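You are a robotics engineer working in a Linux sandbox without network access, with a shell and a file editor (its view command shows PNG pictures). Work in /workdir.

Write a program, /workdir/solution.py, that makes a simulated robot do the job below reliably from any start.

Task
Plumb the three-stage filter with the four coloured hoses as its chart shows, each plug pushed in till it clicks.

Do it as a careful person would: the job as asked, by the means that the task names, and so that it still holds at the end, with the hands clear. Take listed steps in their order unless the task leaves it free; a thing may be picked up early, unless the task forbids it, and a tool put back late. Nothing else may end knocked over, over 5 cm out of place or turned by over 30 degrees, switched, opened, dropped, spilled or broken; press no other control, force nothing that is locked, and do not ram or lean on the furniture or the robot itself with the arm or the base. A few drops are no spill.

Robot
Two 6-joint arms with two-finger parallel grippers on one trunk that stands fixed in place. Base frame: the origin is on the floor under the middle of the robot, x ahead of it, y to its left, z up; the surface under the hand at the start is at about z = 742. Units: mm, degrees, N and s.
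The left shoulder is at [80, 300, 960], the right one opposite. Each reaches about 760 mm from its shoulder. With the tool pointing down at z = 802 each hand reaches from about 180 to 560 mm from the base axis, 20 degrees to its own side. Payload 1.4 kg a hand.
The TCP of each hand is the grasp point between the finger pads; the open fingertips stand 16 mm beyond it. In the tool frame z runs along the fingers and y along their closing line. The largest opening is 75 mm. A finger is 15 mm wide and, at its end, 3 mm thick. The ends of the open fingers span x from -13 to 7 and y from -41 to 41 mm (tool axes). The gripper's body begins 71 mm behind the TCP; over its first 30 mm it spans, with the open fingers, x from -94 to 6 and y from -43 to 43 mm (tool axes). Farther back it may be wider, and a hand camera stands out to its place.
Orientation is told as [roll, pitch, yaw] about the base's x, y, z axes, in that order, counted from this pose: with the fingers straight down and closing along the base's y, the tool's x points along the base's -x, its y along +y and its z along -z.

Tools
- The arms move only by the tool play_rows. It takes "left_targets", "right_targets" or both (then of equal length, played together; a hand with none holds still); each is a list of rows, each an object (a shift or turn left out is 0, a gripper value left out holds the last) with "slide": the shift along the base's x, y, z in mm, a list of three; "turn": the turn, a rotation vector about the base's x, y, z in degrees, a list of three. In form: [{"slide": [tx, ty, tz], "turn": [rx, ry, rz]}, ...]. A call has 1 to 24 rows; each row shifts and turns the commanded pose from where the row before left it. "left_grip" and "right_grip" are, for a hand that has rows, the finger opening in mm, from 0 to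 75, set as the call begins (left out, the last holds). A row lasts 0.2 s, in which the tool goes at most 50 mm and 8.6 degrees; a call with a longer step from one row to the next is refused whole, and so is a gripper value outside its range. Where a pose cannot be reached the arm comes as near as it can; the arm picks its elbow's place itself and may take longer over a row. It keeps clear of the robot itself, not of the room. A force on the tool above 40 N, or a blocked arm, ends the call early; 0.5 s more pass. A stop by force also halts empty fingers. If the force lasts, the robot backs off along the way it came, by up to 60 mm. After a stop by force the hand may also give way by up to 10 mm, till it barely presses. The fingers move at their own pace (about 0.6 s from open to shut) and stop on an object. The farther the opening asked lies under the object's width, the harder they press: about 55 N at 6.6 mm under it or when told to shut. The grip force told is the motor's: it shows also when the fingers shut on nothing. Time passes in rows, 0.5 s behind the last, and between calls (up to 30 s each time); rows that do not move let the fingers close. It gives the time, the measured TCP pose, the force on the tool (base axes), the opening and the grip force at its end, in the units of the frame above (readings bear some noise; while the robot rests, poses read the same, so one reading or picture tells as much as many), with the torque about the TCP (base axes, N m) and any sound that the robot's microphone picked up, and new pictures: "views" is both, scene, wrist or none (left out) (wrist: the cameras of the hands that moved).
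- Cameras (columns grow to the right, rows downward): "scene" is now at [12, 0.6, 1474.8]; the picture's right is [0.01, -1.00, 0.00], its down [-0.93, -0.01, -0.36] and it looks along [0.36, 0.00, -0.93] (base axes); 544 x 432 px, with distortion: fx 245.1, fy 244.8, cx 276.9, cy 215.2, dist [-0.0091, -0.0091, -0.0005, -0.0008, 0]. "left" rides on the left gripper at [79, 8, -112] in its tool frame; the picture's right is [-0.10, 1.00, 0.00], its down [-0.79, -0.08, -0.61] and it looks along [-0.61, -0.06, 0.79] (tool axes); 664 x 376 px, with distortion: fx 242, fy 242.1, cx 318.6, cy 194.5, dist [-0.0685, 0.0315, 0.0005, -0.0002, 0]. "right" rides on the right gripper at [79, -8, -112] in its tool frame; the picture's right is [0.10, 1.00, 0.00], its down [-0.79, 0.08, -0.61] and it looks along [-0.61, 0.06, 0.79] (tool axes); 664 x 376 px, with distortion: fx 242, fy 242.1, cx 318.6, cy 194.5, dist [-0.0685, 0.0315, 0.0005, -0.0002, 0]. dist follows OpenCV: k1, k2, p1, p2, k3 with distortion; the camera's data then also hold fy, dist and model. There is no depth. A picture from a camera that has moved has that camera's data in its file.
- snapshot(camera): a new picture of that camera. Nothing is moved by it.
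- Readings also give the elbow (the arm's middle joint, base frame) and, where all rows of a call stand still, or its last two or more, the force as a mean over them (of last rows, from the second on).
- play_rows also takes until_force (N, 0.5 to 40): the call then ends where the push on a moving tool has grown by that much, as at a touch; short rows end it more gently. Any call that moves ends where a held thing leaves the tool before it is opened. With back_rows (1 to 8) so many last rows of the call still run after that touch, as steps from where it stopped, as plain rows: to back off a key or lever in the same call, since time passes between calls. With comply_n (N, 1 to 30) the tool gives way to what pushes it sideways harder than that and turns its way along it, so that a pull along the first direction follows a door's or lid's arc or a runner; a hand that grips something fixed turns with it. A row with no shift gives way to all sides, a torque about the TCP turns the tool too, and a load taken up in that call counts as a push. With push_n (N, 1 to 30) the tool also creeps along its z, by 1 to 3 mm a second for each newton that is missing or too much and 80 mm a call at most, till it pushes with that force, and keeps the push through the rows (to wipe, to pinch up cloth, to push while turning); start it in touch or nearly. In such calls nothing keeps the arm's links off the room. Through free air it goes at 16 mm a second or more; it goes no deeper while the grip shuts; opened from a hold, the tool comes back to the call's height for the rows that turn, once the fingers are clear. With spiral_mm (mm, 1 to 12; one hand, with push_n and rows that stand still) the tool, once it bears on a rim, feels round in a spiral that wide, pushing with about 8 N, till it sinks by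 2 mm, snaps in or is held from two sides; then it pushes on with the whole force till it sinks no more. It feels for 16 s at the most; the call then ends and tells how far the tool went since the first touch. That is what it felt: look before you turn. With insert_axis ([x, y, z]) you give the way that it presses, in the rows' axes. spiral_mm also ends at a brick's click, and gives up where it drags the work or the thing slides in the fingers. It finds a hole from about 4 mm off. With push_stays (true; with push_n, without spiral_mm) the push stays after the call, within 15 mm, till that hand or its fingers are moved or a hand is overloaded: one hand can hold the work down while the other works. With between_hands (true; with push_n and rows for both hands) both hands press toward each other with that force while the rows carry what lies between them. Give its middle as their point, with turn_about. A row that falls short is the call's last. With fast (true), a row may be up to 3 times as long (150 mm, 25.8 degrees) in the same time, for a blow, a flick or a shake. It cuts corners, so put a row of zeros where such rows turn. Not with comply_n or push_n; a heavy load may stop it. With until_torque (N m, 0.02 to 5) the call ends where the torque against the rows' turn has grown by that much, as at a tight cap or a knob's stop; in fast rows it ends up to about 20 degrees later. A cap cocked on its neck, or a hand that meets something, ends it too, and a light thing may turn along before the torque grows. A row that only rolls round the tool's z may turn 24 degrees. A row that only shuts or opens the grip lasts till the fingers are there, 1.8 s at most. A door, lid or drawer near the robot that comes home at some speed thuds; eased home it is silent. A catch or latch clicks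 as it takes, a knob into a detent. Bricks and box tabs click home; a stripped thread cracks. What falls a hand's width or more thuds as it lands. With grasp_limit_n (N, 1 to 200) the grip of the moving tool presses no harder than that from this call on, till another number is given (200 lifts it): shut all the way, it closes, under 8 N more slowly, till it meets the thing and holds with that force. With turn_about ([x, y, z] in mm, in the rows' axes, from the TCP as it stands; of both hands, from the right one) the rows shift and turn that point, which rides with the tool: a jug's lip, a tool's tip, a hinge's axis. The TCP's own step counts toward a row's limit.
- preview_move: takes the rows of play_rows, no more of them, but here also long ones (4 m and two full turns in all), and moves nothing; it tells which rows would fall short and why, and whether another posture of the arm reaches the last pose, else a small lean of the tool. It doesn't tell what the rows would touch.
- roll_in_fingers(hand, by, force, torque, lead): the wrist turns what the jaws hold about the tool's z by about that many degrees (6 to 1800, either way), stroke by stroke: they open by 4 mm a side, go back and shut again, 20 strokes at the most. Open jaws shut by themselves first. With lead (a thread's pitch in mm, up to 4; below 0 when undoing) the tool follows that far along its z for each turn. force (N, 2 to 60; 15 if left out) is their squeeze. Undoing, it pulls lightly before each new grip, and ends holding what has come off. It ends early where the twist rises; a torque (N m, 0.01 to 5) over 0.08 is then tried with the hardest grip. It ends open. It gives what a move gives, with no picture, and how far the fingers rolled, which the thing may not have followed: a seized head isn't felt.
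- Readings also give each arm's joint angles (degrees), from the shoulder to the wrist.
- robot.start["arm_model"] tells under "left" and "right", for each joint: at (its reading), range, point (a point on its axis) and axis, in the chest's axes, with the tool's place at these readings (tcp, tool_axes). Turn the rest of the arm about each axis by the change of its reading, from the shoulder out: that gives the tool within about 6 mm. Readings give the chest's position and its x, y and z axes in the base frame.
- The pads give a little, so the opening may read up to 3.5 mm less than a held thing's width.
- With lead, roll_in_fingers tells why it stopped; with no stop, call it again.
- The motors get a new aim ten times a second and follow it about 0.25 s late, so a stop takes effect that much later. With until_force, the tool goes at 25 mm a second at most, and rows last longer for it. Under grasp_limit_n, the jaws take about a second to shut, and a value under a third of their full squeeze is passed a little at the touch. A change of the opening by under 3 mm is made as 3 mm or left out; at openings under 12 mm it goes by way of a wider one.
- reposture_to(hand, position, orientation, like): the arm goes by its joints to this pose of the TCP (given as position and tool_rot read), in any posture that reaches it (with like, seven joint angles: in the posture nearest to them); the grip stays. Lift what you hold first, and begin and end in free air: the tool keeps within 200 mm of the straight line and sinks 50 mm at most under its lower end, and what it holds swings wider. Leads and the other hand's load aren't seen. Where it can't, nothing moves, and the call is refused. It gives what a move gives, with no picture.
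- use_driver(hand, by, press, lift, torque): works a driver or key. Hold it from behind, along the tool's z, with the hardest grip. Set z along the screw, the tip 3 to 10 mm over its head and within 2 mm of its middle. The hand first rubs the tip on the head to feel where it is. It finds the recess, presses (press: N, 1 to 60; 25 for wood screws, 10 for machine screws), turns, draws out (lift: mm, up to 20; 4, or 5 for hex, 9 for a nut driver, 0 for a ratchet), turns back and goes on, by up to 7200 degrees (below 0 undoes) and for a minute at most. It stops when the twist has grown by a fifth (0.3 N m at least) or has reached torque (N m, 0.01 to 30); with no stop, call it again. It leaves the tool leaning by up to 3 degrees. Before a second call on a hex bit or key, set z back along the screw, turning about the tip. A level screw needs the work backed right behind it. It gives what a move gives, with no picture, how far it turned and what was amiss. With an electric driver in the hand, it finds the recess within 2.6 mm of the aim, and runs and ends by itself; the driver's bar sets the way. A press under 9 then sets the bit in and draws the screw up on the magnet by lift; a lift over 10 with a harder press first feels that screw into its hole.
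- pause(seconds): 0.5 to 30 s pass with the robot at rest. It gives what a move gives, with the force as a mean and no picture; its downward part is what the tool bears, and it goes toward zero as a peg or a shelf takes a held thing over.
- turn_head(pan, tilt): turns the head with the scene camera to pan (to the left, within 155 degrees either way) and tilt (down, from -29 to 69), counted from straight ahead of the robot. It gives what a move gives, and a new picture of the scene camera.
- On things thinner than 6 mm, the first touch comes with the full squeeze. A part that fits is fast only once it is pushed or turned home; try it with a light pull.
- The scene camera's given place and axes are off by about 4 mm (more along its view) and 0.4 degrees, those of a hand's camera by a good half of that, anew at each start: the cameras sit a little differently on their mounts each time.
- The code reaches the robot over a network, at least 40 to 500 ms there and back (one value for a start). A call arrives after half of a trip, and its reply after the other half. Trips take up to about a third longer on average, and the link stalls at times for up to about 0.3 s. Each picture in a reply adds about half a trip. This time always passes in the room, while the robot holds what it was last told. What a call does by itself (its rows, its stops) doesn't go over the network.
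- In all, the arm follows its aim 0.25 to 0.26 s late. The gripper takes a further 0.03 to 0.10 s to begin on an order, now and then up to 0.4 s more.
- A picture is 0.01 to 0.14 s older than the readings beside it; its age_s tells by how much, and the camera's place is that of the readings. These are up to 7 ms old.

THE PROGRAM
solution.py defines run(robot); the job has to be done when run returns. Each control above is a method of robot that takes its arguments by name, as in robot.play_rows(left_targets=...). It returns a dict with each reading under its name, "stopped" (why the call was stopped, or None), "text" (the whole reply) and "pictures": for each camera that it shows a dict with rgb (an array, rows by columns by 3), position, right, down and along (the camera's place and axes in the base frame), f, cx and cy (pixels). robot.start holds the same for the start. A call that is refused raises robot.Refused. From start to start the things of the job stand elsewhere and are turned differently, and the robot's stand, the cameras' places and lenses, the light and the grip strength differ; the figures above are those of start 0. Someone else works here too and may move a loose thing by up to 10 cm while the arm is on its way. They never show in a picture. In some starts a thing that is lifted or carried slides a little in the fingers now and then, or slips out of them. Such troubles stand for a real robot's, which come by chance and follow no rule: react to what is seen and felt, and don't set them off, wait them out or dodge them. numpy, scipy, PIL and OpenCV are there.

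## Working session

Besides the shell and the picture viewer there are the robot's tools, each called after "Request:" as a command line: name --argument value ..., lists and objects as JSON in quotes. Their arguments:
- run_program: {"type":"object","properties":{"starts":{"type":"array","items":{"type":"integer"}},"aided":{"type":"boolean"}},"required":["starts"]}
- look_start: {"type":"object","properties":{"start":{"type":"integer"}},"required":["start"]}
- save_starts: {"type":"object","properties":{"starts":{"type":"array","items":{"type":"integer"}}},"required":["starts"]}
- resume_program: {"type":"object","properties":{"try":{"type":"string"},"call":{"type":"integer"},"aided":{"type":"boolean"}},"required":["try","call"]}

Start 0 reads:
t: 0.0
left_position: [307.7, 300.6, 884.4]
left_tool_rot: [0.4, -0.6, -0.4]
left_force: [0.4, 0.0, -0.3]
left_moment: [0.0, 0.02, 0.01]
left_finger_gap: 74.9
left_finger_force: 0.1
left_joint angles: [0.1, 7.9, 0.0, 118.3, 53.2, 90.4, -0.2]
left_elbow: [116.0, 300.0, 1221.1]
right_position: [397.3, -299.6, 883.6]
right_tool_rot: [-0.3, -0.1, 0.5]
right_force: [0.1, -0.3, 0.4]
right_moment: [0.02, 0.0, -0.01]
right_finger_gap: 74.9
right_finger_force: 0.1
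right_joint angles: [0.3, 26.8, 0.0, 93.4, 59.7, 90.3, -0.2]
right_elbow: [199.1, -298.9, 1196.0]
chest position: [0.1, 0.2, 960.0]
chest axes: [[1.0, 0.0, 0.0], [0.0, 1.0, 0.0], [0.0, 0.0, 1.0]]
head pan, tilt: [0.5, 68.8]
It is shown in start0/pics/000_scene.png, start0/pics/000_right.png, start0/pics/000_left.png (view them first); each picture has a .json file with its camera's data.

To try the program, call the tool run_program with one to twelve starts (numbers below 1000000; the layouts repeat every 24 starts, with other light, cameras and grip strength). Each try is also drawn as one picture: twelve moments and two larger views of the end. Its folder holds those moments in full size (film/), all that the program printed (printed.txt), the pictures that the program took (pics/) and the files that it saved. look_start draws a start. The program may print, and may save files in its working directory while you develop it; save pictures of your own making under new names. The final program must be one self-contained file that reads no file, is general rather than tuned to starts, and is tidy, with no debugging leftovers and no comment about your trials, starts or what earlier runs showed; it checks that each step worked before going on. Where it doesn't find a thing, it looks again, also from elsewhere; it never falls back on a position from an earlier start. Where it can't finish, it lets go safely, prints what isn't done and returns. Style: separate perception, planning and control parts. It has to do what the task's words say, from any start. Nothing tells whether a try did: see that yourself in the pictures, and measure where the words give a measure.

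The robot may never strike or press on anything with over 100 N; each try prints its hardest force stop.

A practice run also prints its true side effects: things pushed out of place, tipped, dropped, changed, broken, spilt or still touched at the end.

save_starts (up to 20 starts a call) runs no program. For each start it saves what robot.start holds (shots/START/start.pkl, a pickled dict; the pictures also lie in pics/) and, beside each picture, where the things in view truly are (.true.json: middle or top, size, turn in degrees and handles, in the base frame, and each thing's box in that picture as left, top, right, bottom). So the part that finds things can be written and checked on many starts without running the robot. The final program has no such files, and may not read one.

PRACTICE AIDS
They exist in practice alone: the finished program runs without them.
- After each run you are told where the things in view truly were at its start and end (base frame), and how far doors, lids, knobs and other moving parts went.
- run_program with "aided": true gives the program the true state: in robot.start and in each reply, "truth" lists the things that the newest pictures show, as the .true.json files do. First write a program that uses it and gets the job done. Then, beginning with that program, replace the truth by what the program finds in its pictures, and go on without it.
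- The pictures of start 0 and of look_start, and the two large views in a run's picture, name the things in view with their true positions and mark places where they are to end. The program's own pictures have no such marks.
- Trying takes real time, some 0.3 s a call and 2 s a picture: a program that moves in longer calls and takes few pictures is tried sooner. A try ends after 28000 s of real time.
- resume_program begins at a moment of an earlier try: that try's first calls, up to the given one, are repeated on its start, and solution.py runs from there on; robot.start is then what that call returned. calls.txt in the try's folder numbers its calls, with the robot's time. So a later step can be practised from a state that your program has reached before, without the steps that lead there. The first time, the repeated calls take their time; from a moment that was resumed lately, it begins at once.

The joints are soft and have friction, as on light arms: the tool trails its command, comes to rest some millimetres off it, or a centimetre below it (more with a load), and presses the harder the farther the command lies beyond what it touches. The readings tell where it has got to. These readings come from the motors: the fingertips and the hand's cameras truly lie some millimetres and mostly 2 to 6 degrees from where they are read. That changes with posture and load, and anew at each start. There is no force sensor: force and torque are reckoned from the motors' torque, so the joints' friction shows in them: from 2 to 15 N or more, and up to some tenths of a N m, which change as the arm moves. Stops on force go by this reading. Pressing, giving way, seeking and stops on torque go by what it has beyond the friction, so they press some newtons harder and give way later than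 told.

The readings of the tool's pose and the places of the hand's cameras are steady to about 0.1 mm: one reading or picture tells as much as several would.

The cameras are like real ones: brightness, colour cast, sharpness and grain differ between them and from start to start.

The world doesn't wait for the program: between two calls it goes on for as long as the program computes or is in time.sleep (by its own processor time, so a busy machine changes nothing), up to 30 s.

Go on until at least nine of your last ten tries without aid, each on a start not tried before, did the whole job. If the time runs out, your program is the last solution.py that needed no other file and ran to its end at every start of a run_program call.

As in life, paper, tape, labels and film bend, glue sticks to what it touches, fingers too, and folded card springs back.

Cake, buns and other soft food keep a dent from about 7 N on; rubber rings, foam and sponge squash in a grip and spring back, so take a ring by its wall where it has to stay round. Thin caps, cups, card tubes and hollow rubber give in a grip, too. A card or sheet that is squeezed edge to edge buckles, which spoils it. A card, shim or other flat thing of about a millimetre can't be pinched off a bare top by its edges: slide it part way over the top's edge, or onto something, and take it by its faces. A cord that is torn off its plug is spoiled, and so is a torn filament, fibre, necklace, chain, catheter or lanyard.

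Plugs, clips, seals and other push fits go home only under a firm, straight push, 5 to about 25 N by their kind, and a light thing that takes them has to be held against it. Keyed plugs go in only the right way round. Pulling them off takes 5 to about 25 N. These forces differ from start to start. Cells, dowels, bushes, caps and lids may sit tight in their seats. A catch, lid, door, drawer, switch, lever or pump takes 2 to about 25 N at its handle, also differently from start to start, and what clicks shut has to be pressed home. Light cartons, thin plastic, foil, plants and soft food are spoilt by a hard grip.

```bash
cd /workdir; ls -laR . | head -50; for f in start0/pics/*.json; do echo $f; cat $f; echo; done; nproc; free -g; python3 -c "import cv2, scipy, numpy; print(cv2.__version__, scipy.__version__, numpy.__version__)"; pip list 2>/dev/null
```

```text
.:
total 16
drwxr-xr-x  4 agent agent 4096 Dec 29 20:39 .
drwxr-xr-x 22 root  root  4096 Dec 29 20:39 ..
drwxr-xr-x  2 agent agent 4096 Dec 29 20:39 pics
drwxr-xr-x  3 agent agent 4096 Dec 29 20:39 start0

./pics:
total 8
drwxr-xr-x 2 agent agent 4096 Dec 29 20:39 .
drwxr-xr-x 4 agent agent 4096 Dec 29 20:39 ..

./start0:
total 12
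drwxr-xr-x 3 agent agent 4096 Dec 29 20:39 .
drwxr-xr-x 4 agent agent 4096 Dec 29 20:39 ..
drwxr-xr-x 2 agent agent 4096 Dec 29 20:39 pics

./start0/pics:
total 1024
drwxr-xr-x 2 agent agent   4096 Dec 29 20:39 .
drwxr-xr-x 3 agent agent   4096 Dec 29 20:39 ..
-rw-r--r-- 1 agent agent    274 Jan  1  1970 000_left.json
-rw-r--r-- 1 agent agent 341347 Jan  1  1970 000_left.png
-rw-r--r-- 1 agent agent    274 Jan  1  1970 000_right.json
-rw-r--r-- 1 agent agent 335903 Jan  1  1970 000_right.png
-rw-r--r-- 1 agent agent    269 Jan  1  1970 000_scene.json
-rw-r--r-- 1 agent agent 342348 Jan  1  1970 000_scene.png
start0/pics/000_left.json
{"position": [227.6, 308.4, 995.9], "right": [0.1027, 0.9947, 0.0058], "down": [0.7802, -0.0842, 0.6198], "along": [0.617, -0.0591, -0.7848], "f": 242.0, "cx": 318.6, "cy": 194.5, "fy": 242.1, "dist": [-0.0685, 0.0315, 0.0005, -0.0002, 0], "model": "radial", "age_s": 0.028}
start0/pics/000_right.json
{"position": [316.7, -308.3, 995.4], "right": [-0.1074, 0.9942, -0.0083], "down": [0.7853, 0.09, 0.6126], "along": [0.6097, 0.0593, -0.7903], "f": 242.0, "cx": 318.6, "cy": 194.5, "fy": 242.1, "dist": [-0.0685, 0.0315, 0.0005, -0.0002, 0], "model": "radial", "age_s": 0.016}
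start0/pics/000_scene.json
{"position": [12.0, 0.6, 1474.8], "right": [0.0096, -1.0, 0.0], "down": [-0.932, -0.0089, -0.3624], "along": [0.3623, 0.0035, -0.932], "f": 245.1, "cx": 276.9, "cy": 215.2, "fy": 244.8, "dist": [-0.0091, -0.0091, -0.0005, -0.0008, 0], "model": "radial", "age_s": 0.034}
2
               total        used        free      shared  buff/cache   available
Mem:               3           0           3           0           0           3
Swap:              0           0           0
4.12.0 1.16.1 2.3.5
```

View /workdir/start0/pics/000_scene.png

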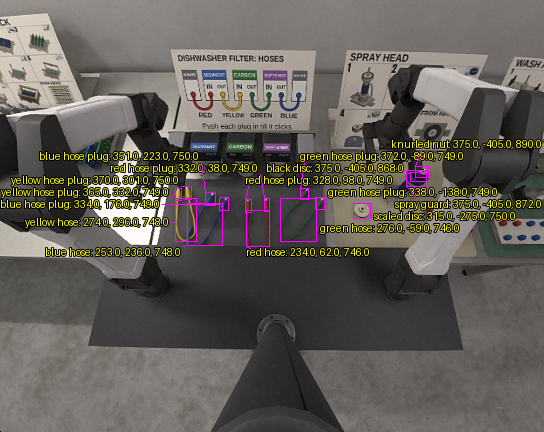

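View /workdir/start0/pics/000_right.png

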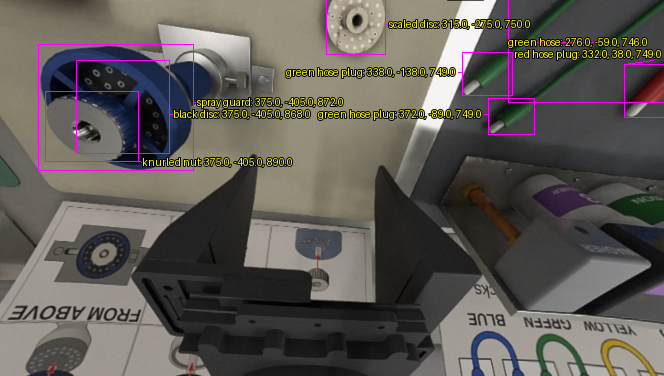

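View /workdir/start0/pics/000_left.png

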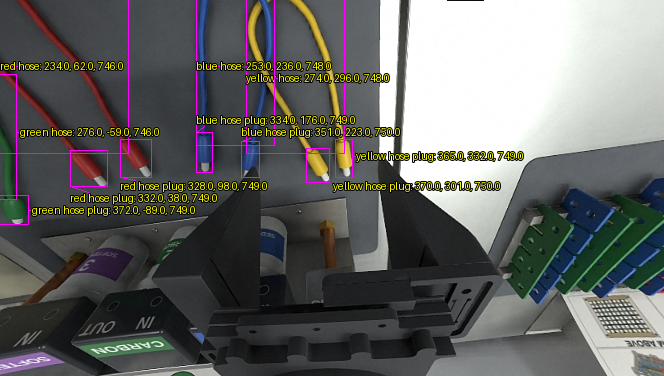

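Request:
save_starts --starts '[0,1,2,3,4,5,6,7,8,9,10,11,12,13,14,15,16,17,18,19]'

```text
shots/0: start.pkl, pics/000_scene.true.json, pics/000_right.true.json, pics/000_left.true.json
shots/1: start.pkl, pics/000_scene.true.json, pics/000_right.true.json, pics/000_left.true.json
shots/2: start.pkl, pics/000_scene.true.json, pics/000_right.true.json, pics/000_left.true.json
shots/3: start.pkl, pics/000_scene.true.json, pics/000_right.true.json, pics/000_left.true.json
shots/4: start.pkl, pics/000_scene.true.json, pics/000_right.true.json, pics/000_left.true.json
shots/5: start.pkl, pics/000_scene.true.json, pics/000_right.true.json, pics/000_left.true.json
shots/6: start.pkl, pics/000_scene.true.json, pics/000_right.true.json, pics/000_left.true.json
shots/7: start.pkl, pics/000_scene.true.json, pics/000_right.true.json, pics/000_left.true.json
shots/8: start.pkl, pics/000_scene.true.json, pics/000_right.true.json, pics/000_left.true.json
shots/9: start.pkl, pics/000_scene.true.json, pics/000_right.true.json, pics/000_left.true.json
shots/10: start.pkl, pics/000_scene.true.json, pics/000_right.true.json, pics/000_left.true.json
shots/11: start.pkl, pics/000_scene.true.json, pics/000_right.true.json, pics/000_left.true.json
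shots/12: start.pkl, pics/000_scene.true.json, pics/000_right.true.json, pics/000_left.true.json
shots/13: start.pkl, pics/000_scene.true.json, pics/000_right.true.json, pics/000_left.true.json
shots/14: start.pkl, pics/000_scene.true.json, pics/000_right.true.json, pics/000_left.true.json
shots/15: start.pkl, pics/000_scene.true.json, pics/000_right.true.json, pics/000_left.true.json
shots/16: start.pkl, pics/000_scene.true.json, pics/000_right.true.json, pics/000_left.true.json
shots/17: start.pkl, pics/000_scene.true.json, pics/000_right.true.json, pics/000_left.true.json
shots/18: start.pkl, pics/000_scene.true.json, pics/000_right.true.json, pics/000_left.true.json
shots/19: start.pkl, pics/000_scene.true.json, pics/000_right.true.json, pics/000_left.true.json
```

Request:
look_start --start 1

```text
t: 0.0
left_position: [397.0, 301.7, 883.8]
left_tool_rot: [0.3, 0.0, -0.1]
left_force: [0.4, 0.8, 0.0]
left_moment: [-0.02, -0.01, -0.02]
left_finger_gap: 75.0
left_finger_force: 0.0
left_joint angles: [-0.1, 26.8, 0.0, 93.5, 59.7, 90.3, -0.2]
left_elbow: [198.9, 299.8, 1196.1]
right_position: [397.9, -297.7, 883.9]
right_tool_rot: [0.2, -0.2, 0.5]
right_force: [-0.5, -0.5, -0.7]
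right_moment: [0.01, 0.0, 0.01]
right_finger_gap: 75.0
right_finger_force: 0.1
right_joint angles: [0.3, 26.8, 0.0, 93.4, 59.6, 89.8, -0.2]
right_elbow: [199.1, -299.0, 1196.0]
chest position: [-0.1, 0.2, 960.0]
chest axes: [[1.0, 0.0, 0.0], [0.0, 1.0, 0.0], [0.0, 0.0, 1.0]]
head pan, tilt: [-10.3, 53.4]
pictures: runs/002_start1/pics/000_scene.png, runs/002_start1/pics/000_right.png, runs/002_start1/pics/000_left.png
```

```bash
cd /workdir; ls shots/0 shots/0/pics; cat shots/0/pics/000_scene.true.json; echo; python3 -c "
import pickle
d=pickle.load(open('shots/0/start.pkl','rb'))
for k,v in d.items():
    if k=='pictures':
        for c,p in v.items():
            print(c,{a:(b if a!='rgb' else b.shape) for a,b in p.items()})
    else: print(k,repr(v))
"
```

```text
shots/0:
pics
start.pkl

shots/0/pics:
000_left.json
000_left.png
000_left.true.json
000_right.json
000_right.png
000_right.true.json
000_scene.json
000_scene.png
000_scene.true.json
{"time_s": 0.0, "things": [{"name": "red hose", "centre": [234.0, 62.0, 746.0], "corners": [[174.0, 79.0, 744.0], [178.0, 38.0, 744.0], [312.0, 36.0, 749.0], [308.0, 96.0, 749.0]], "top_z": 750.0, "box": [246, 210, 269, 246]}, {"name": "red hose plug", "centre": [328.0, 98.0, 749.0], "size": [16.0, 16.0, 45.0], "yaw": 94.0, "tilt": 90, "foot_top_z": [741.0, 757.0], "box": [245, 199, 251, 212]}, {"name": "red hose plug", "centre": [332.0, 38.0, 749.0], "size": [16.0, 16.0, 45.0], "yaw": 94.0, "tilt": 90, "foot_top_z": [741.0, 758.0], "box": [264, 198, 269, 211]}, {"name": "yellow hose", "centre": [274.0, 296.0, 748.0], "corners": [[209.0, 299.0, 744.0], [220.0, 264.0, 748.0], [351.0, 294.0, 751.0], [345.0, 330.0, 749.0]], "top_z": 752.0, "box": [175, 198, 196, 241]}, {"name": "yellow hose plug", "centre": [365.0, 332.0, 749.0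], "size": [16.0, 16.0, 45.0], "yaw": 95.0, "tilt": 90, "foot_top_z": [741.0, 758.0], "box": [175, 188, 181, 200]}, {"name": "yellow hose plug", "centre": [370.0, 301.0, 750.0], "size": [16.0, 16.0, 45.0], "yaw": 110.0, "tilt": 86, "foot_top_z": [740.0, 760.0], "box": [185, 186, 191, 199]}, {"name": "green hose", "centre": [276.0, -59.0, 746.0], "corners": [[215.0, -43.0, 744.0], [321.0, -127.0, 749.0], [356.0, -77.0, 749.0], [233.0, -12.0, 744.0]], "top_z": 750.0, "box": [280, 198, 316, 241]}, {"name": "green hose plug", "centre": [372.0, -89.0, 749.0], "size": [16.0, 16.0, 45.0], "yaw": 55.0, "tilt": 90, "foot_top_z": [741.0, 758.0], "box": [300, 188, 308, 199]}, {"name": "green hose plug", "centre": [338.0, -138.0, 749.0], "size": [16.0, 16.0, 45.0], "yaw": 55.0, "tilt": 90, "foot_top_z": [741.0, 757.0], "box": [315, 197, 324, 209]}, {"name": "blue hose", "centre": [253.0, 236.0, 748.0], "corners": [[188.0, 245.0, 750.0], [314.0, 183.0, 749.0], [333.0, 232.0, 749.0], [201.0, 273.0, 752.0]], "top_z": 752.0, "box": [187, 203, 222, 245]}, {"name": "blue hose plug", "centre": [351.0, 223.0, 750.0], "size": [16.0, 16.0, 45.0], "yaw": 65.0, "tilt": 91, "foot_top_z": [741.0, 759.0], "box": [205, 192, 215, 205]}, {"name": "blue hose plug", "centre": [334.0, 176.0, 749.0], "size": [16.0, 16.0, 45.0], "yaw": 70.0, "tilt": 90, "foot_top_z": [741.0, 758.0], "box": [219, 197, 228, 210]}, {"name": "knurled nut", "centre": [375.0, -405.0, 890.0], "size": [28.0, 28.0, 17.0], "yaw": -90.0, "tilt": 0, "foot_top_z": [882.0, 899.0], "box": [415, 166, 428, 177]}, {"name": "spray guard", "centre": [375.0, -405.0, 872.0], "size": [60.0, 60.0, 20.0], "yaw": -90.0, "tilt": 0, "foot_top_z": [861.0, 882.0], "box": [406, 170, 429, 186]}, {"name": "black disc", "centre": [375.0, -405.0, 868.0], "size":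 [50.0, 50.0, 17.0], "yaw": -90.0, "tilt": 0, "foot_top_z": [859.0, 876.0], "box": [410, 172, 426, 181]}, {"name": "scaled disc", "centre": [315.0, -275.0, 750.0], "size": [50.0, 50.0, 17.0], "yaw": -90.0, "tilt": 0, "foot_top_z": [741.0, 758.0], "box": [353, 203, 370, 218]}]}
stopped None
text 't: 0.0\nleft_position: [307.7, 300.6, 884.4]\nleft_tool_rot: [0.4, -0.6, -0.4]\nleft_force: [0.4, 0.0, -0.3]\nleft_moment: [0.0, 0.02, 0.01]\nleft_finger_gap: 74.9\nleft_finger_force: 0.1\nleft_joint angles: [0.1, 7.9, 0.0, 118.3, 53.2, 90.4, -0.2]\nleft_elbow: [116.0, 300.0, 1221.1]\nright_position: [397.3, -299.6, 883.6]\nright_tool_rot: [-0.3, -0.1, 0.5]\nright_force: [0.1, -0.3, 0.4]\nright_moment: [0.02, 0.0, -0.01]\nright_finger_gap: 74.9\nright_finger_force: 0.1\nright_joint angles: [0.3, 26.8, 0.0, 93.4, 59.7, 90.3, -0.2]\nright_elbow: [199.1, -298.9, 1196.0]\nchest position: [0.1, 0.2, 960.0]\nchest axes: [[1.0, 0.0, 0.0], [0.0, 1.0, 0.0], [0.0, 0.0, 1.0]]\nhead pan, tilt: [0.5, 68.8]'
t 0.0
left_position [307.7, 300.6, 884.4]
left_tool_rot [0.4, -0.6, -0.4]
left_force [0.4, 0.0, -0.3]
left_moment [0.0, 0.02, 0.01]
left_finger_gap 74.9
left_finger_force 0.1
left_joint angles [0.1, 7.9, 0.0, 118.3, 53.2, 90.4, -0.2]
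left_elbow [116.0, 300.0, 1221.1]
right_position [397.3, -299.6, 883.6]
right_tool_rot [-0.3, -0.1, 0.5]
right_force [0.1, -0.3, 0.4]
right_moment [0.02, 0.0, -0.01]
right_finger_gap 74.9
right_finger_force 0.1
right_joint angles [0.3, 26.8, 0.0, 93.4, 59.7, 90.3, -0.2]
right_elbow [199.1, -298.9, 1196.0]
chest position [0.1, 0.2, 960.0]
chest axes [[1.0, 0.0, 0.0], [0.0, 1.0, 0.0], [0.0, 0.0, 1.0]]
head pan, tilt [0.5, 68.8]
scene {'position': array([1.2000e+01, 6.0000e-01, 1.4748e+03]), 'right': array([ 0.0096, -1.    ,  0.    ]), 'down': array([-0.932 , -0.0089, -0.3624]), 'along': array([ 0.3623,  0.0035, -0.932 ]), 'f': 245.1, 'cx': 276.9, 'cy': 215.2, 'fy': 244.8, 'dist': array([-0.0091, -0.0091, -0.0005, -0.0008,  0.    ]), 'model': 'radial', 'age_s': 0.034, 'rgb': (432, 544, 3)}
right {'position': array([ 316.7, -308.3,  995.4]), 'right': array([-0.1074,  0.9942, -0.0083]), 'down': array([0.7853, 0.09  , 0.6126]), 'along': array([ 0.6097,  0.0593, -0.7903]), 'f': 242.0, 'cx': 318.6, 'cy': 194.5, 'fy': 242.1, 'dist': array([-0.0685,  0.0315,  0.0005, -0.0002,  0.    ]), 'model': 'radial', 'age_s': 0.016, 'rgb': (376, 664, 3)}
left {'position': array([227.6, 308.4, 995.9]), 'right': array([0.1027, 0.9947, 0.0058]), 'down': array([ 0.7802, -0.0842,  0.6198]), 'along': array([ 0.617 , -0.0591, -0.7848]), 'f': 242.0, 'cx': 318.6, 'cy': 194.5, 'fy': 242.1, 'dist': array([-0.0685,  0.0315,  0.0005, -0.0002,  0.    ]), 'model': 'radial', 'age_s': 0.028, 'rgb': (376, 664, 3)}
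arm_model {'left': {'at': [0.14, 7.91, 0.01, 118.33, 53.16, 90.4, -0.22], 'range': [[-148.0, 173.0], [-88.0, 118.0], [0.0, 0.0], [2.0, 175.0], [-88.0, 88.0], [2.0, 178.0], [-118.0, 118.0]], 'point': [[60.0, 300.0, -40.9], [80.0, 299.9, 0.0], [80.0, 299.9, 0.0], [116.3, 299.8, 261.5], [349.4, 299.3, 165.0], [389.7, 299.2, 91.5], [350.5, 299.5, 55.8]], 'axis': [[0.0, 0.0, -1.0], [0.0025, 1.0, 0.0], [0.0, 0.0, 0.0], [0.0025, 1.0, 0.0], [0.0025, 1.0, 0.0], [0.9999, -0.0025, 0.0105], [-0.0105, -0.007, 0.9999]], 'slides': [False, False, False, False, False, False, False], 'tcp': [307.9, 300.7, -75.7], 'tool_axes': [[-0.9999, 0.0063, -0.0105], [0.0063, 1.0, 0.007], [0.0105, 0.007, -0.9999]]}, 'right': {'at': [0.28, 26.82, 0.0, 93.43, 59.66, 90.34, -0.23], 'range': [[-148.0, 173.0], [-88.0, 118.0], [0.0, 0.0], [2.0, 175.0], [-88.0, 88.0], [2.0, 178.0], [-118.0, 118.0]], 'point': [[60.0, -300.0, -40.9], [80.0, -299.9, 0.0], [80.0, -299.9, 0.0], [199.1, -299.3, 235.6], [441.0, -298.1, 164.0], [480.6, -297.9, 90.1], [441.1, -298.3, 54.7]], 'axis': [[0.0, 0.0, 1.0], [-0.0049, 1.0, 0.0], [0.0, 0.0, 0.0], [-0.0049, 1.0, 0.0], [-0.0049, 1.0, 0.0], [-1.0, -0.0049, -0.0015], [0.0015, -0.0059, -1.0]], 'slides': [False, False, False, False, False, False, False], 'tcp': [397.3, -299.5, -76.4], 'tool_axes': [[-1.0, -0.009, -0.0015], [-0.009, 0.9999, -0.0059], [0.0015, -0.0059, -1.0]]}}
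```

```bash
cd /workdir; mkdir -p v; python3 -c "
import pickle,cv2,numpy as np
ims=[]
for s in range(20):
    d=pickle.load(open(f'shots/{s}/start.pkl','rb'))
    im=d['pictures']['scene']['rgb'][:,:,::-1].copy()
    cv2.putText(im,str(s),(5,420),0,1,(0,255,255),2)
    ims.append(im)
    print(s,d['head pan, tilt'] if 'head pan, tilt' in d else None,d['left_position'],d['right_position'],d['pictures']['scene']['position'],d['pictures']['scene']['f'])
for k in range(0,20,6):
    a=ims[k:k+6]
    while len(a)<6:a.append(a[0]*0)
    cv2.imwrite(f'v/m{k}.png',np.vstack([np.hstack(a[:3]),np.hstack(a[3:])]))
im=pickle.load(open(f'shots/0/start.pkl','rb'))['pictures']['scene']['rgb'][:,:,::-1]
cv2.imwrite('v/z0.png',cv2.resize(im[40:260,140:360],None,fx=5,fy=5,interpolation=cv2.INTER_CUBIC))
"
```

```text
0 [0.5, 68.8] [307.7, 300.6, 884.4] [397.3, -299.6, 883.6] [1.2000e+01 6.0000e-01 1.4748e+03] 245.1
1 [-10.3, 53.4] [397.0, 301.7, 883.8] [397.9, -297.7, 883.9] [  27.3  -13.3 1496.6] 234.8
2 [-16.3, 64.2] [393.3, 300.0, 890.9] [393.9, -299.2, 884.1] [  13.7  -17.4 1483.7] 245.9
3 [21.8, 68.8] [396.9, 302.5, 883.8] [396.2, -301.2, 883.6] [   6.3   20.9 1479.1] 244.7
4 [0.9, 62.4] [397.8, 299.6, 883.9] [397.5, -299.5, 883.9] [1.8400e+01 1.0000e+00 1.4858e+03] 253.0
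5 [19.1, 61.7] [397.8, 302.4, 883.9] [395.2, -302.3, 883.9] [  15.7   21.4 1486.5] 277.3
6 [20.4, 56.1] [396.9, 297.0, 883.7] [396.6, -299.5, 883.6] [  21.2   25.1 1493.2] 245.9
7 [11.7, 68.8] [398.0, 302.5, 883.7] [396.2, -301.9, 883.5] [   9.2   11.4 1479.1] 246.8
8 [11.1, 64.2] [394.4, 300.0, 887.2] [398.4, -302.2, 883.9] [  15.1   12.1 1483.7] 271.2
9 [17.8, 62.9] [398.3, 302.8, 883.6] [396.9, -298.2, 883.5] [  14.7   19.5 1485.2] 267.1
10 [10.5, 63.8] [396.9, 300.1, 883.8] [396.5, -299.4, 883.6] [  15.7   11.5 1484.2] 231.0
11 [4.9, 61.9] [397.3, 302.3, 884.0] [396.6, -299.9, 883.7] [  18.7    5.6 1486.2] 248.3
12 [22.5, 58.8] [394.7, 299.7, 888.3] [396.7, -300.9, 883.8] [  17.4   26.2 1489.9] 254.2
13 [14.0, 62.1] [397.0, 302.2, 883.1] [397.8, -299.4, 883.6] [  16.8   15.7 1486. ] 252.8
14 [-14.9, 68.2] [397.8, 302.2, 884.4] [397.4, -300.6, 883.8] [   9.2  -14.7 1479.6] 246.7
15 [1.7, 62.7] [396.7, 297.9, 883.9] [397.8, -302.7, 884.0] [  18.1    1.9 1485.5] 295.0
16 [-16.6, 63.8] [393.2, 302.5, 889.3] [393.5, -299.4, 884.0] [  14.1  -18.  1484.2] 253.3
17 [9.2, 59.3] [397.9, 300.5, 885.0] [398.3, -298.9, 884.5] [  21.1   10.8 1489.3] 250.4
18 [-9.9, 65.5] [396.6, 300.7, 884.0] [397.1, -302.3, 881.9] [  13.7  -10.4 1482.4] 239.1
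19 [-12.5, 68.1] [397.1, 300.5, 883.7] [397.7, -302.2, 883.6] [   9.8  -12.3 1479.7] 245.4
```

View /workdir/v/z0.png

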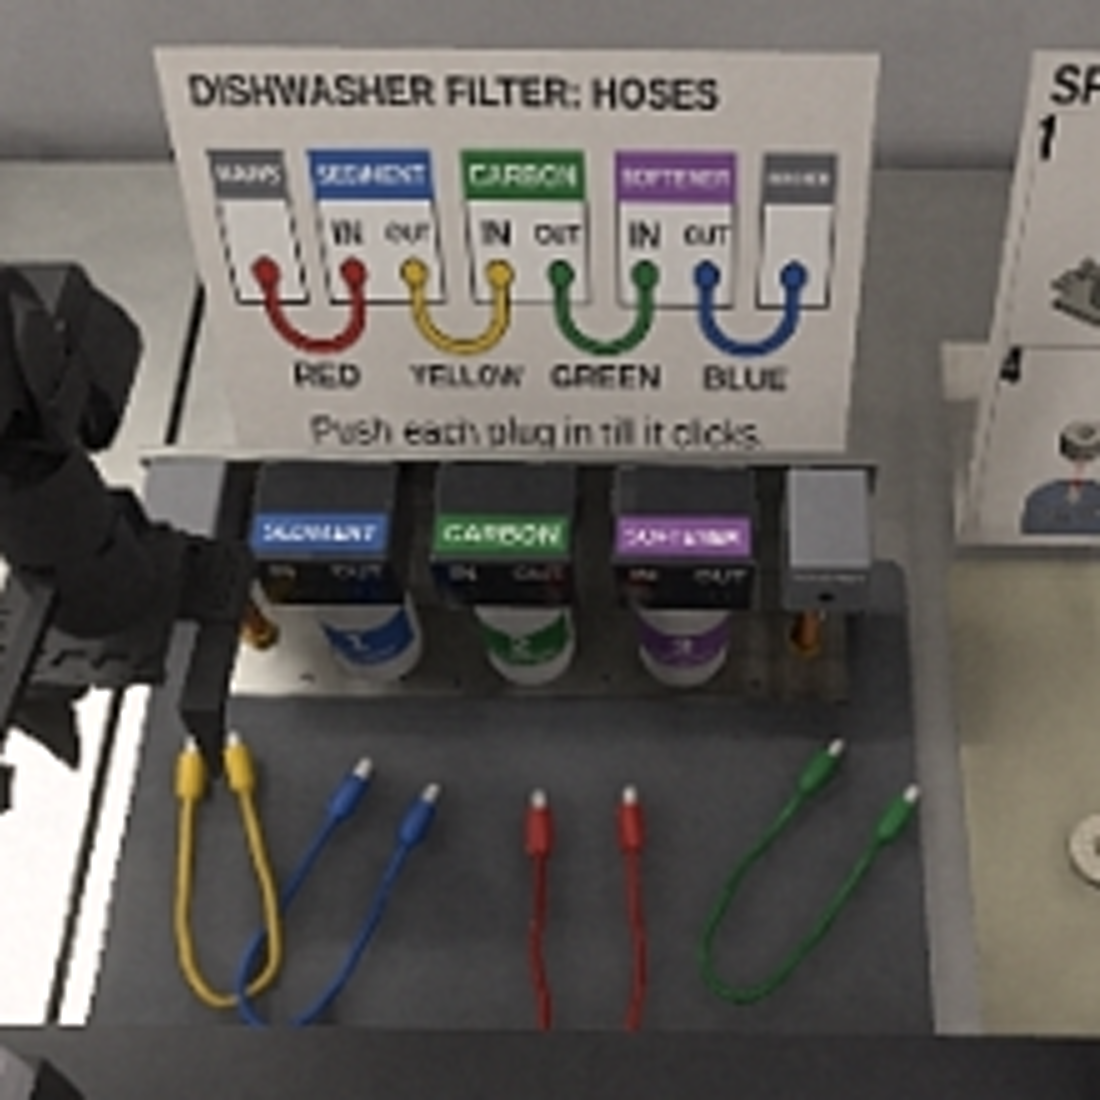

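View /workdir/v/m0.png

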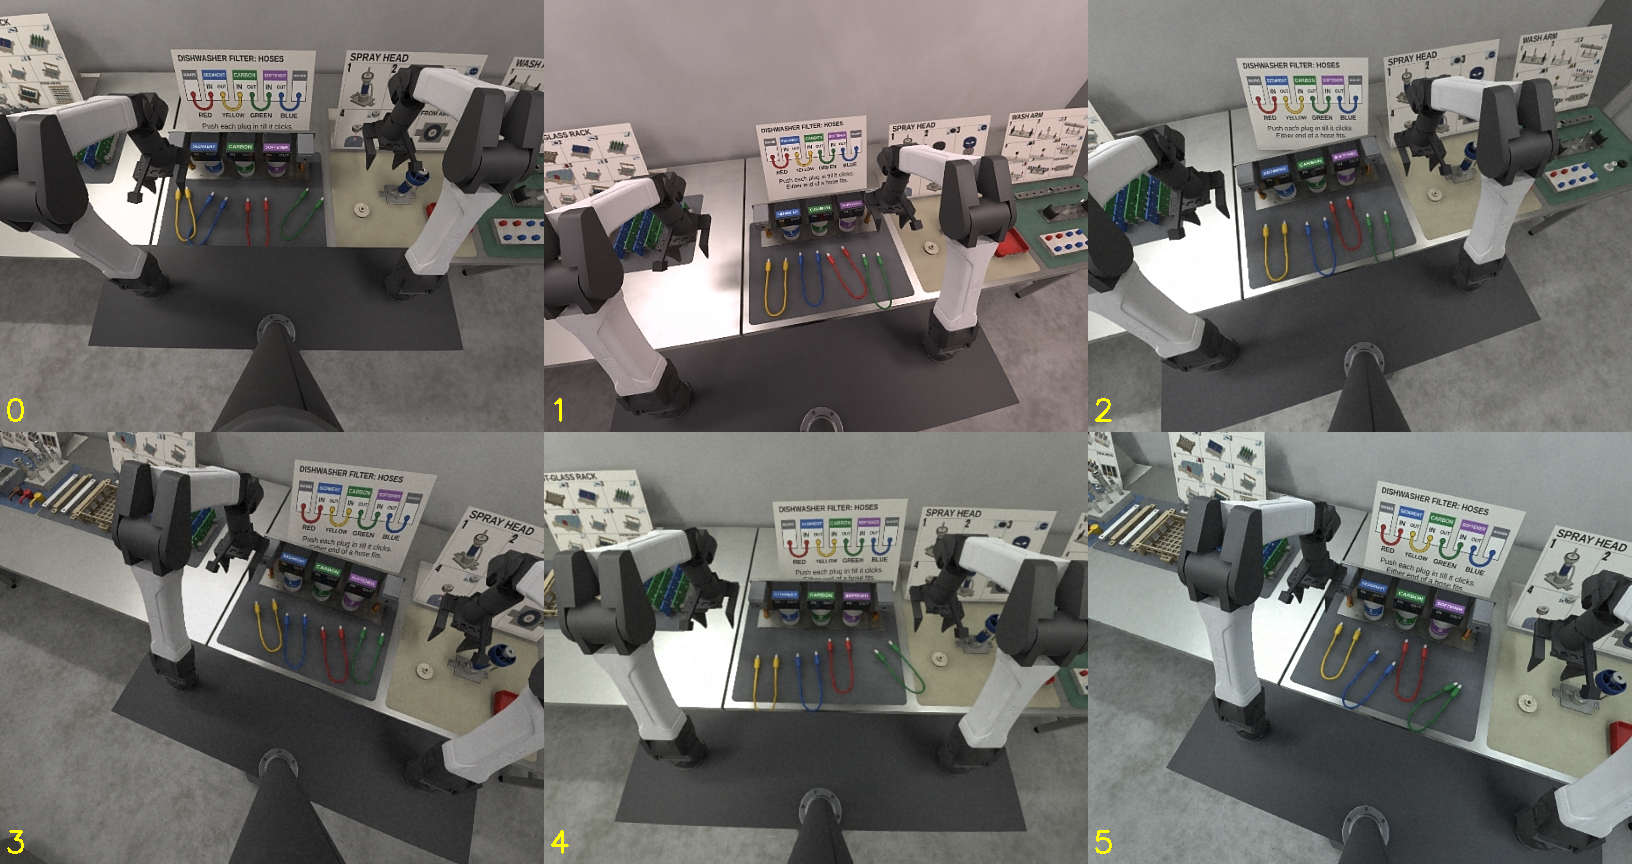

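View /workdir/v/m6.png

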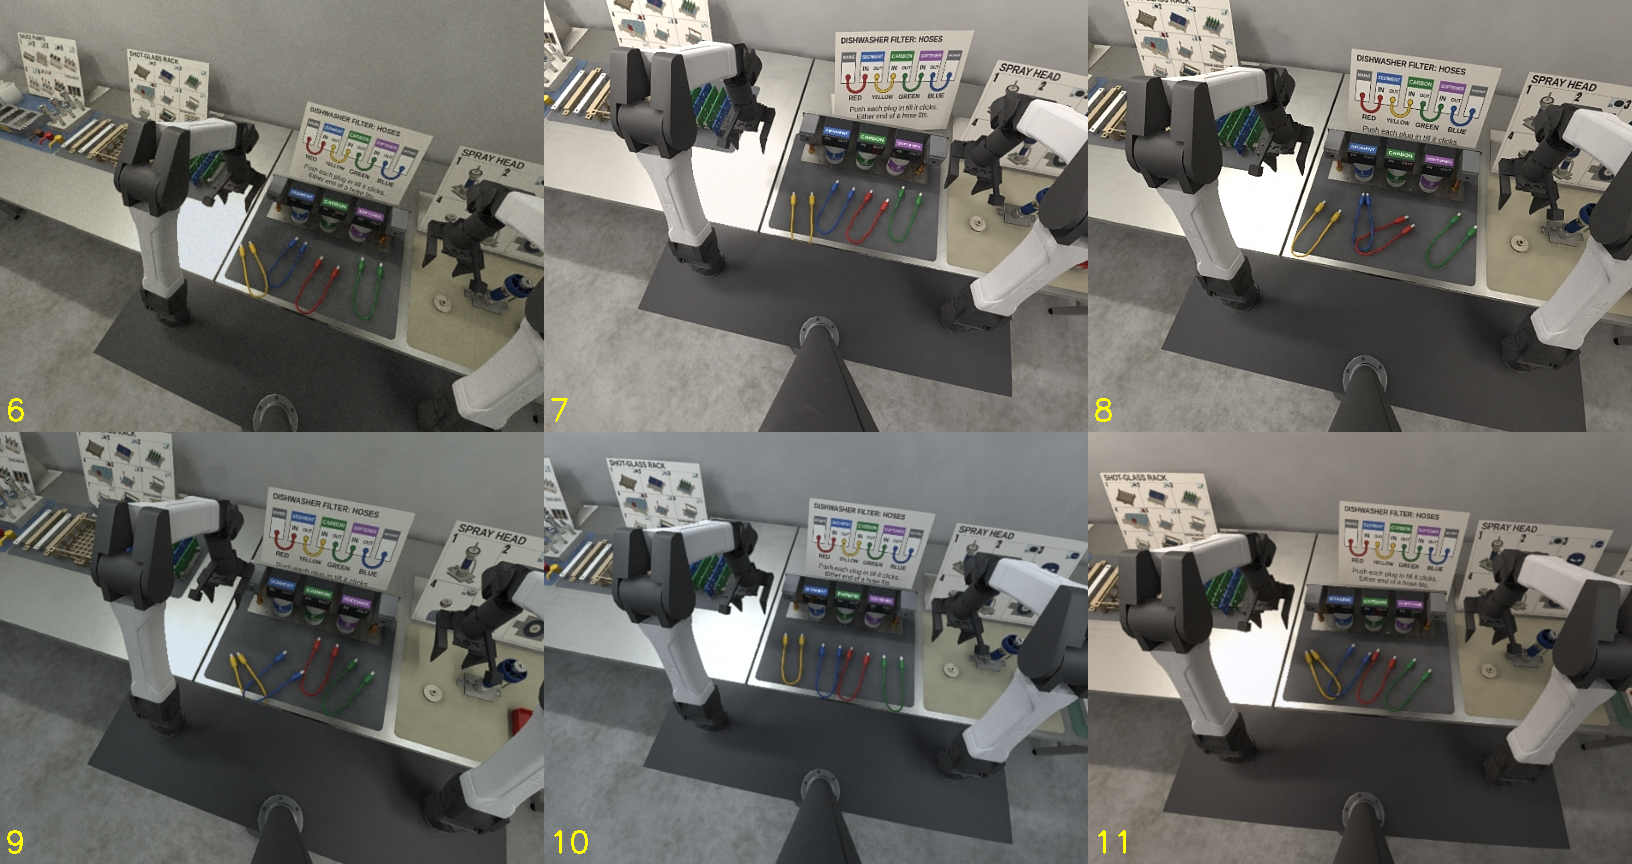

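View /workdir/v/m12.png

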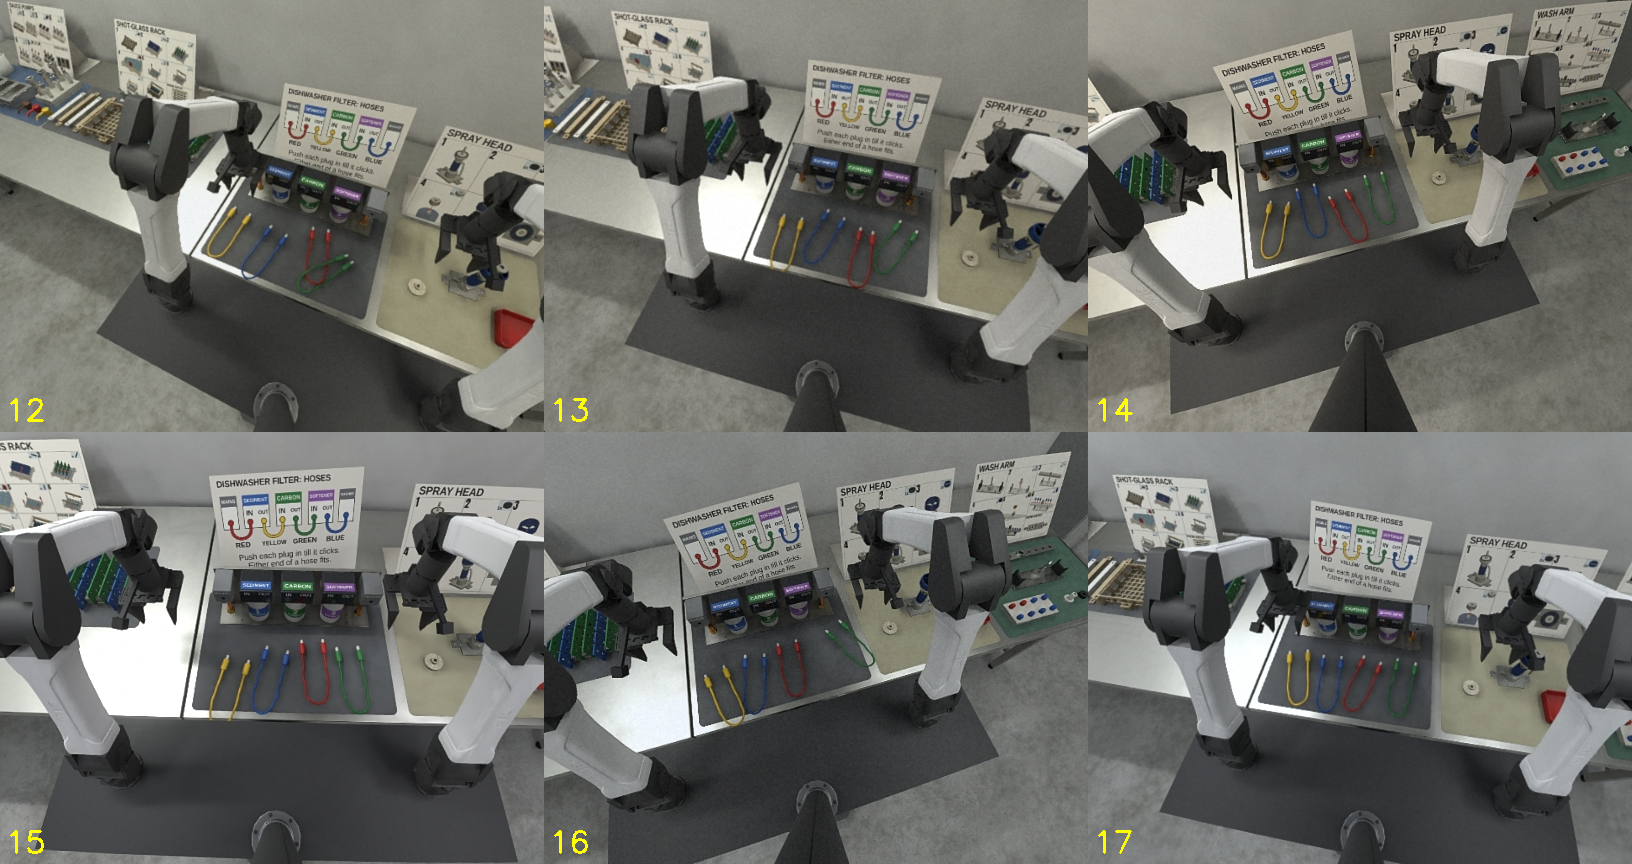

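```bash
cd /workdir; python3 -c "
import pickle,cv2,numpy as np,json
for s in range(20):
    t=json.load(open(f'shots/{s}/pics/000_scene.true.json'))
    print(s,' | '.join(f\"{x['name'][0]} {x['centre'][0]:.0f},{x['centre'][1]:.0f},{x['centre'][2]:.0f} {x['yaw']-90:.0f} {x['tilt']}\" for x in t['things'] if 'plug' in x['name']))
names=set()
for s in range(20):
  for c in ['scene','left','right']:
    t=json.load(open(f'shots/{s}/pics/000_{c}.true.json'))
    names|={x['name'] for x in t['things']}
print(names)
ims=[]
for s in range(12):
    d=pickle.load(open(f'shots/{s}/start.pkl','rb'))
    for c in ['left','right']:
        im=d['pictures'][c]['rgb'][:,:,::-1]
        print(s,c,im.shape,d['pictures'][c]['f'])
        im=cv2.resize(im[::-1,::-1],(664,376))
        cv2.putText(im,str(s),(5,370),0,1,(0,255,255),2)
        ims.append(im)
for k in range(0,24,8):
    a=ims[k:k+8]
    cv2.imwrite(f'v/w{k}.png',np.vstack([np.hstack(a[i:i+2]) for i in range(0,8,2)]))
"
```

```text
0 r 328,98,749 4 90 | r 332,38,749 4 90 | y 365,332,749 5 90 | y 370,301,750 20 86 | g 372,-89,749 -35 90 | g 338,-138,749 -35 90 | b 351,223,750 -25 91 | b 334,176,749 -20 90
1 r 386,-107,749 16 90 | r 406,-164,749 16 90 | y 398,108,749 -7 90 | y 392,48,749 -6 90 | g 360,-225,749 -5 90 | g 356,-276,749 -2 90 | b 405,-6,749 -3 90 | b 402,-66,749 -2 90
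2 r 415,-21,749 2 90 | r 417,-81,749 2 90 | y 390,205,749 -6 90 | y 384,145,749 -6 90 | g 335,-125,749 -7 90 | g 328,-184,749 -7 90 | b 361,73,749 0 90 | b 361,13,749 0 90
3 r 372,7,749 25 90 | r 397,-47,749 25 90 | y 381,246,749 31 90 | y 412,195,749 31 90 | g 421,-115,749 0 90 | g 421,-175,749 0 90 | b 377,136,749 18 90 | b 395,78,749 18 90
4 r 410,-22,749 5 90 | r 414,-82,749 5 90 | y 343,210,749 3 90 | y 346,150,749 3 90 | g 375,-182,749 34 90 | g 409,-232,749 34 90 | b 352,80,749 8 90 | b 360,21,749 8 90
5 r 429,37,749 5 90 | r 429,-22,749 6 90 | y 422,249,749 -1 90 | y 420,189,749 -1 90 | g 344,-117,749 -43 90 | g 337,-134,749 -23 90 | b 364,116,749 -19 90 | b 345,60,749 -19 90
6 r 366,4,749 -14 90 | r 352,-55,749 -13 90 | y 340,228,751 -135 94 | y 317,255,751 -147 95 | g 409,-127,749 -1 90 | g 409,-187,749 -1 90 | b 407,103,749 -19 90 | b 400,66,749 -9 90
7 r 389,-73,749 -21 90 | r 368,-129,749 -21 90 | y 326,167,749 12 90 | y 338,108,749 12 90 | g 425,-178,749 -12 90 | g 412,-236,749 -12 90 | b 400,42,749 -15 90 | b 385,-16,749 -14 90
8 r 374,-28,750 -54 90 | r 347,-52,749 -43 90 | y 369,224,749 -21 90 | y 348,168,749 -21 90 | g 410,-188,749 -33 90 | g 377,-238,749 -33 90 | b 419,103,749 -1 90 | b 422,84,750 17 87
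9 r 422,27,749 -5 90 | r 416,-33,749 -5 90 | y 289,255,750 37 89 | y 304,234,750 54 85 | g 385,-91,749 -26 90 | g 358,-145,749 -26 90 | b 347,121,749 -28 90 | b 303,56,750 -37 88
10 r 368,-30,749 -9 90 | r 356,-89,749 -9 90 | y 379,207,749 9 90 | y 389,148,749 9 90 | g 356,-149,749 4 90 | g 361,-208,749 4 90 | b 362,69,749 1 90 | b 366,9,749 1 90
11 r 393,-6,749 -21 90 | r 371,-62,749 -21 90 | y 366,218,749 28 90 | y 377,197,750 46 86 | g 369,-123,749 -35 90 | g 335,-172,749 -35 90 | b 406,80,749 -25 90 | b 379,23,749 -25 90
12 r 415,65,749 11 90 | r 426,14,749 14 90 | y 387,345,749 -6 90 | y 381,286,749 -6 90 | g 369,-46,750 -46 87 | g 351,-71,749 -33 90 | b 368,202,749 -11 90 | b 356,143,749 -11 90
13 r 363,-33,749 -3 90 | r 359,-75,749 5 90 | y 350,217,749 2 90 | y 352,157,749 2 90 | g 421,-147,749 -25 90 | g 397,-202,749 -24 90 | b 403,87,749 -16 90 | b 386,29,749 -16 90
14 r 371,0,749 12 90 | r 384,-59,749 12 90 | y 405,201,749 -19 90 | y 386,144,749 -19 90 | g 418,-130,749 -1 90 | g 417,-190,749 -1 90 | b 428,103,749 4 90 | b 432,43,749 4 90
15 r 401,-62,749 4 90 | r 404,-122,749 4 90 | y 347,148,749 -12 90 | y 334,90,749 -12 90 | g 379,-161,749 6 90 | g 385,-220,749 6 90 | b 379,41,749 -13 90 | b 366,-17,749 -13 90
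16 r 391,4,749 -3 90 | r 388,-56,749 -3 90 | y 347,236,749 14 90 | y 362,178,749 13 90 | g 396,-172,749 24 90 | g 421,-227,750 24 90 | b 380,116,749 -10 90 | b 367,57,749 -11 90
17 r 402,77,749 -14 90 | r 387,19,749 -14 90 | y 379,318,749 15 90 | y 395,260,749 15 90 | g 409,-37,749 -6 90 | g 403,-97,749 -6 90 | b 382,205,749 5 90 | b 388,145,749 5 90
18 r 381,-21,749 -14 90 | r 367,-80,749 -14 90 | y 421,251,749 -16 90 | y 405,194,749 -16 90 | g 374,-134,749 22 90 | g 396,-190,749 22 90 | b 376,93,749 6 90 | b 382,34,749 6 90
19 r 398,-90,749 -126 90 | r 347,-52,751 -126 96 | y 364,108,749 -17 90 | y 333,33,750 -26 86 | g 416,-241,749 -17 90 | g 411,-285,749 -9 90 | b 426,65,749 -7 90 | b 422,5,749 -5 90
{'scaled disc', 'long divider', 'blue hose', 'red hose plug', 'green hose plug', 'yellow hose plug', 'green hose', 'blue hose plug', 'short divider', 'yellow hose', 'red hose', 'spray guard', 'black disc', 'knurled nut'}
0 left (376, 664, 3) 242.0
0 right (376, 664, 3) 242.0
1 left (376, 664, 3) 242.0
1 right (376, 664, 3) 242.0
2 left (376, 664, 3) 242.0
2 right (376, 664, 3) 242.0
3 left (376, 664, 3) 242.0
3 right (376, 664, 3) 242.0
4 left (376, 664, 3) 242.0
4 right (376, 664, 3) 242.0
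5 left (376, 664, 3) 242.0
5 right (376, 664, 3) 242.0
6 left (376, 664, 3) 242.0
6 right (376, 664, 3) 242.0
7 left (376, 664, 3) 242.0
7 right (376, 664, 3) 242.0
8 left (376, 664, 3) 242.0
8 right (376, 664, 3) 242.0
9 left (376, 664, 3) 242.0
9 right (376, 664, 3) 242.0
10 left (376, 664, 3) 242.0
10 right (376, 664, 3) 242.0
11 left (376, 664, 3) 242.0
11 right (376, 664, 3) 242.0
```

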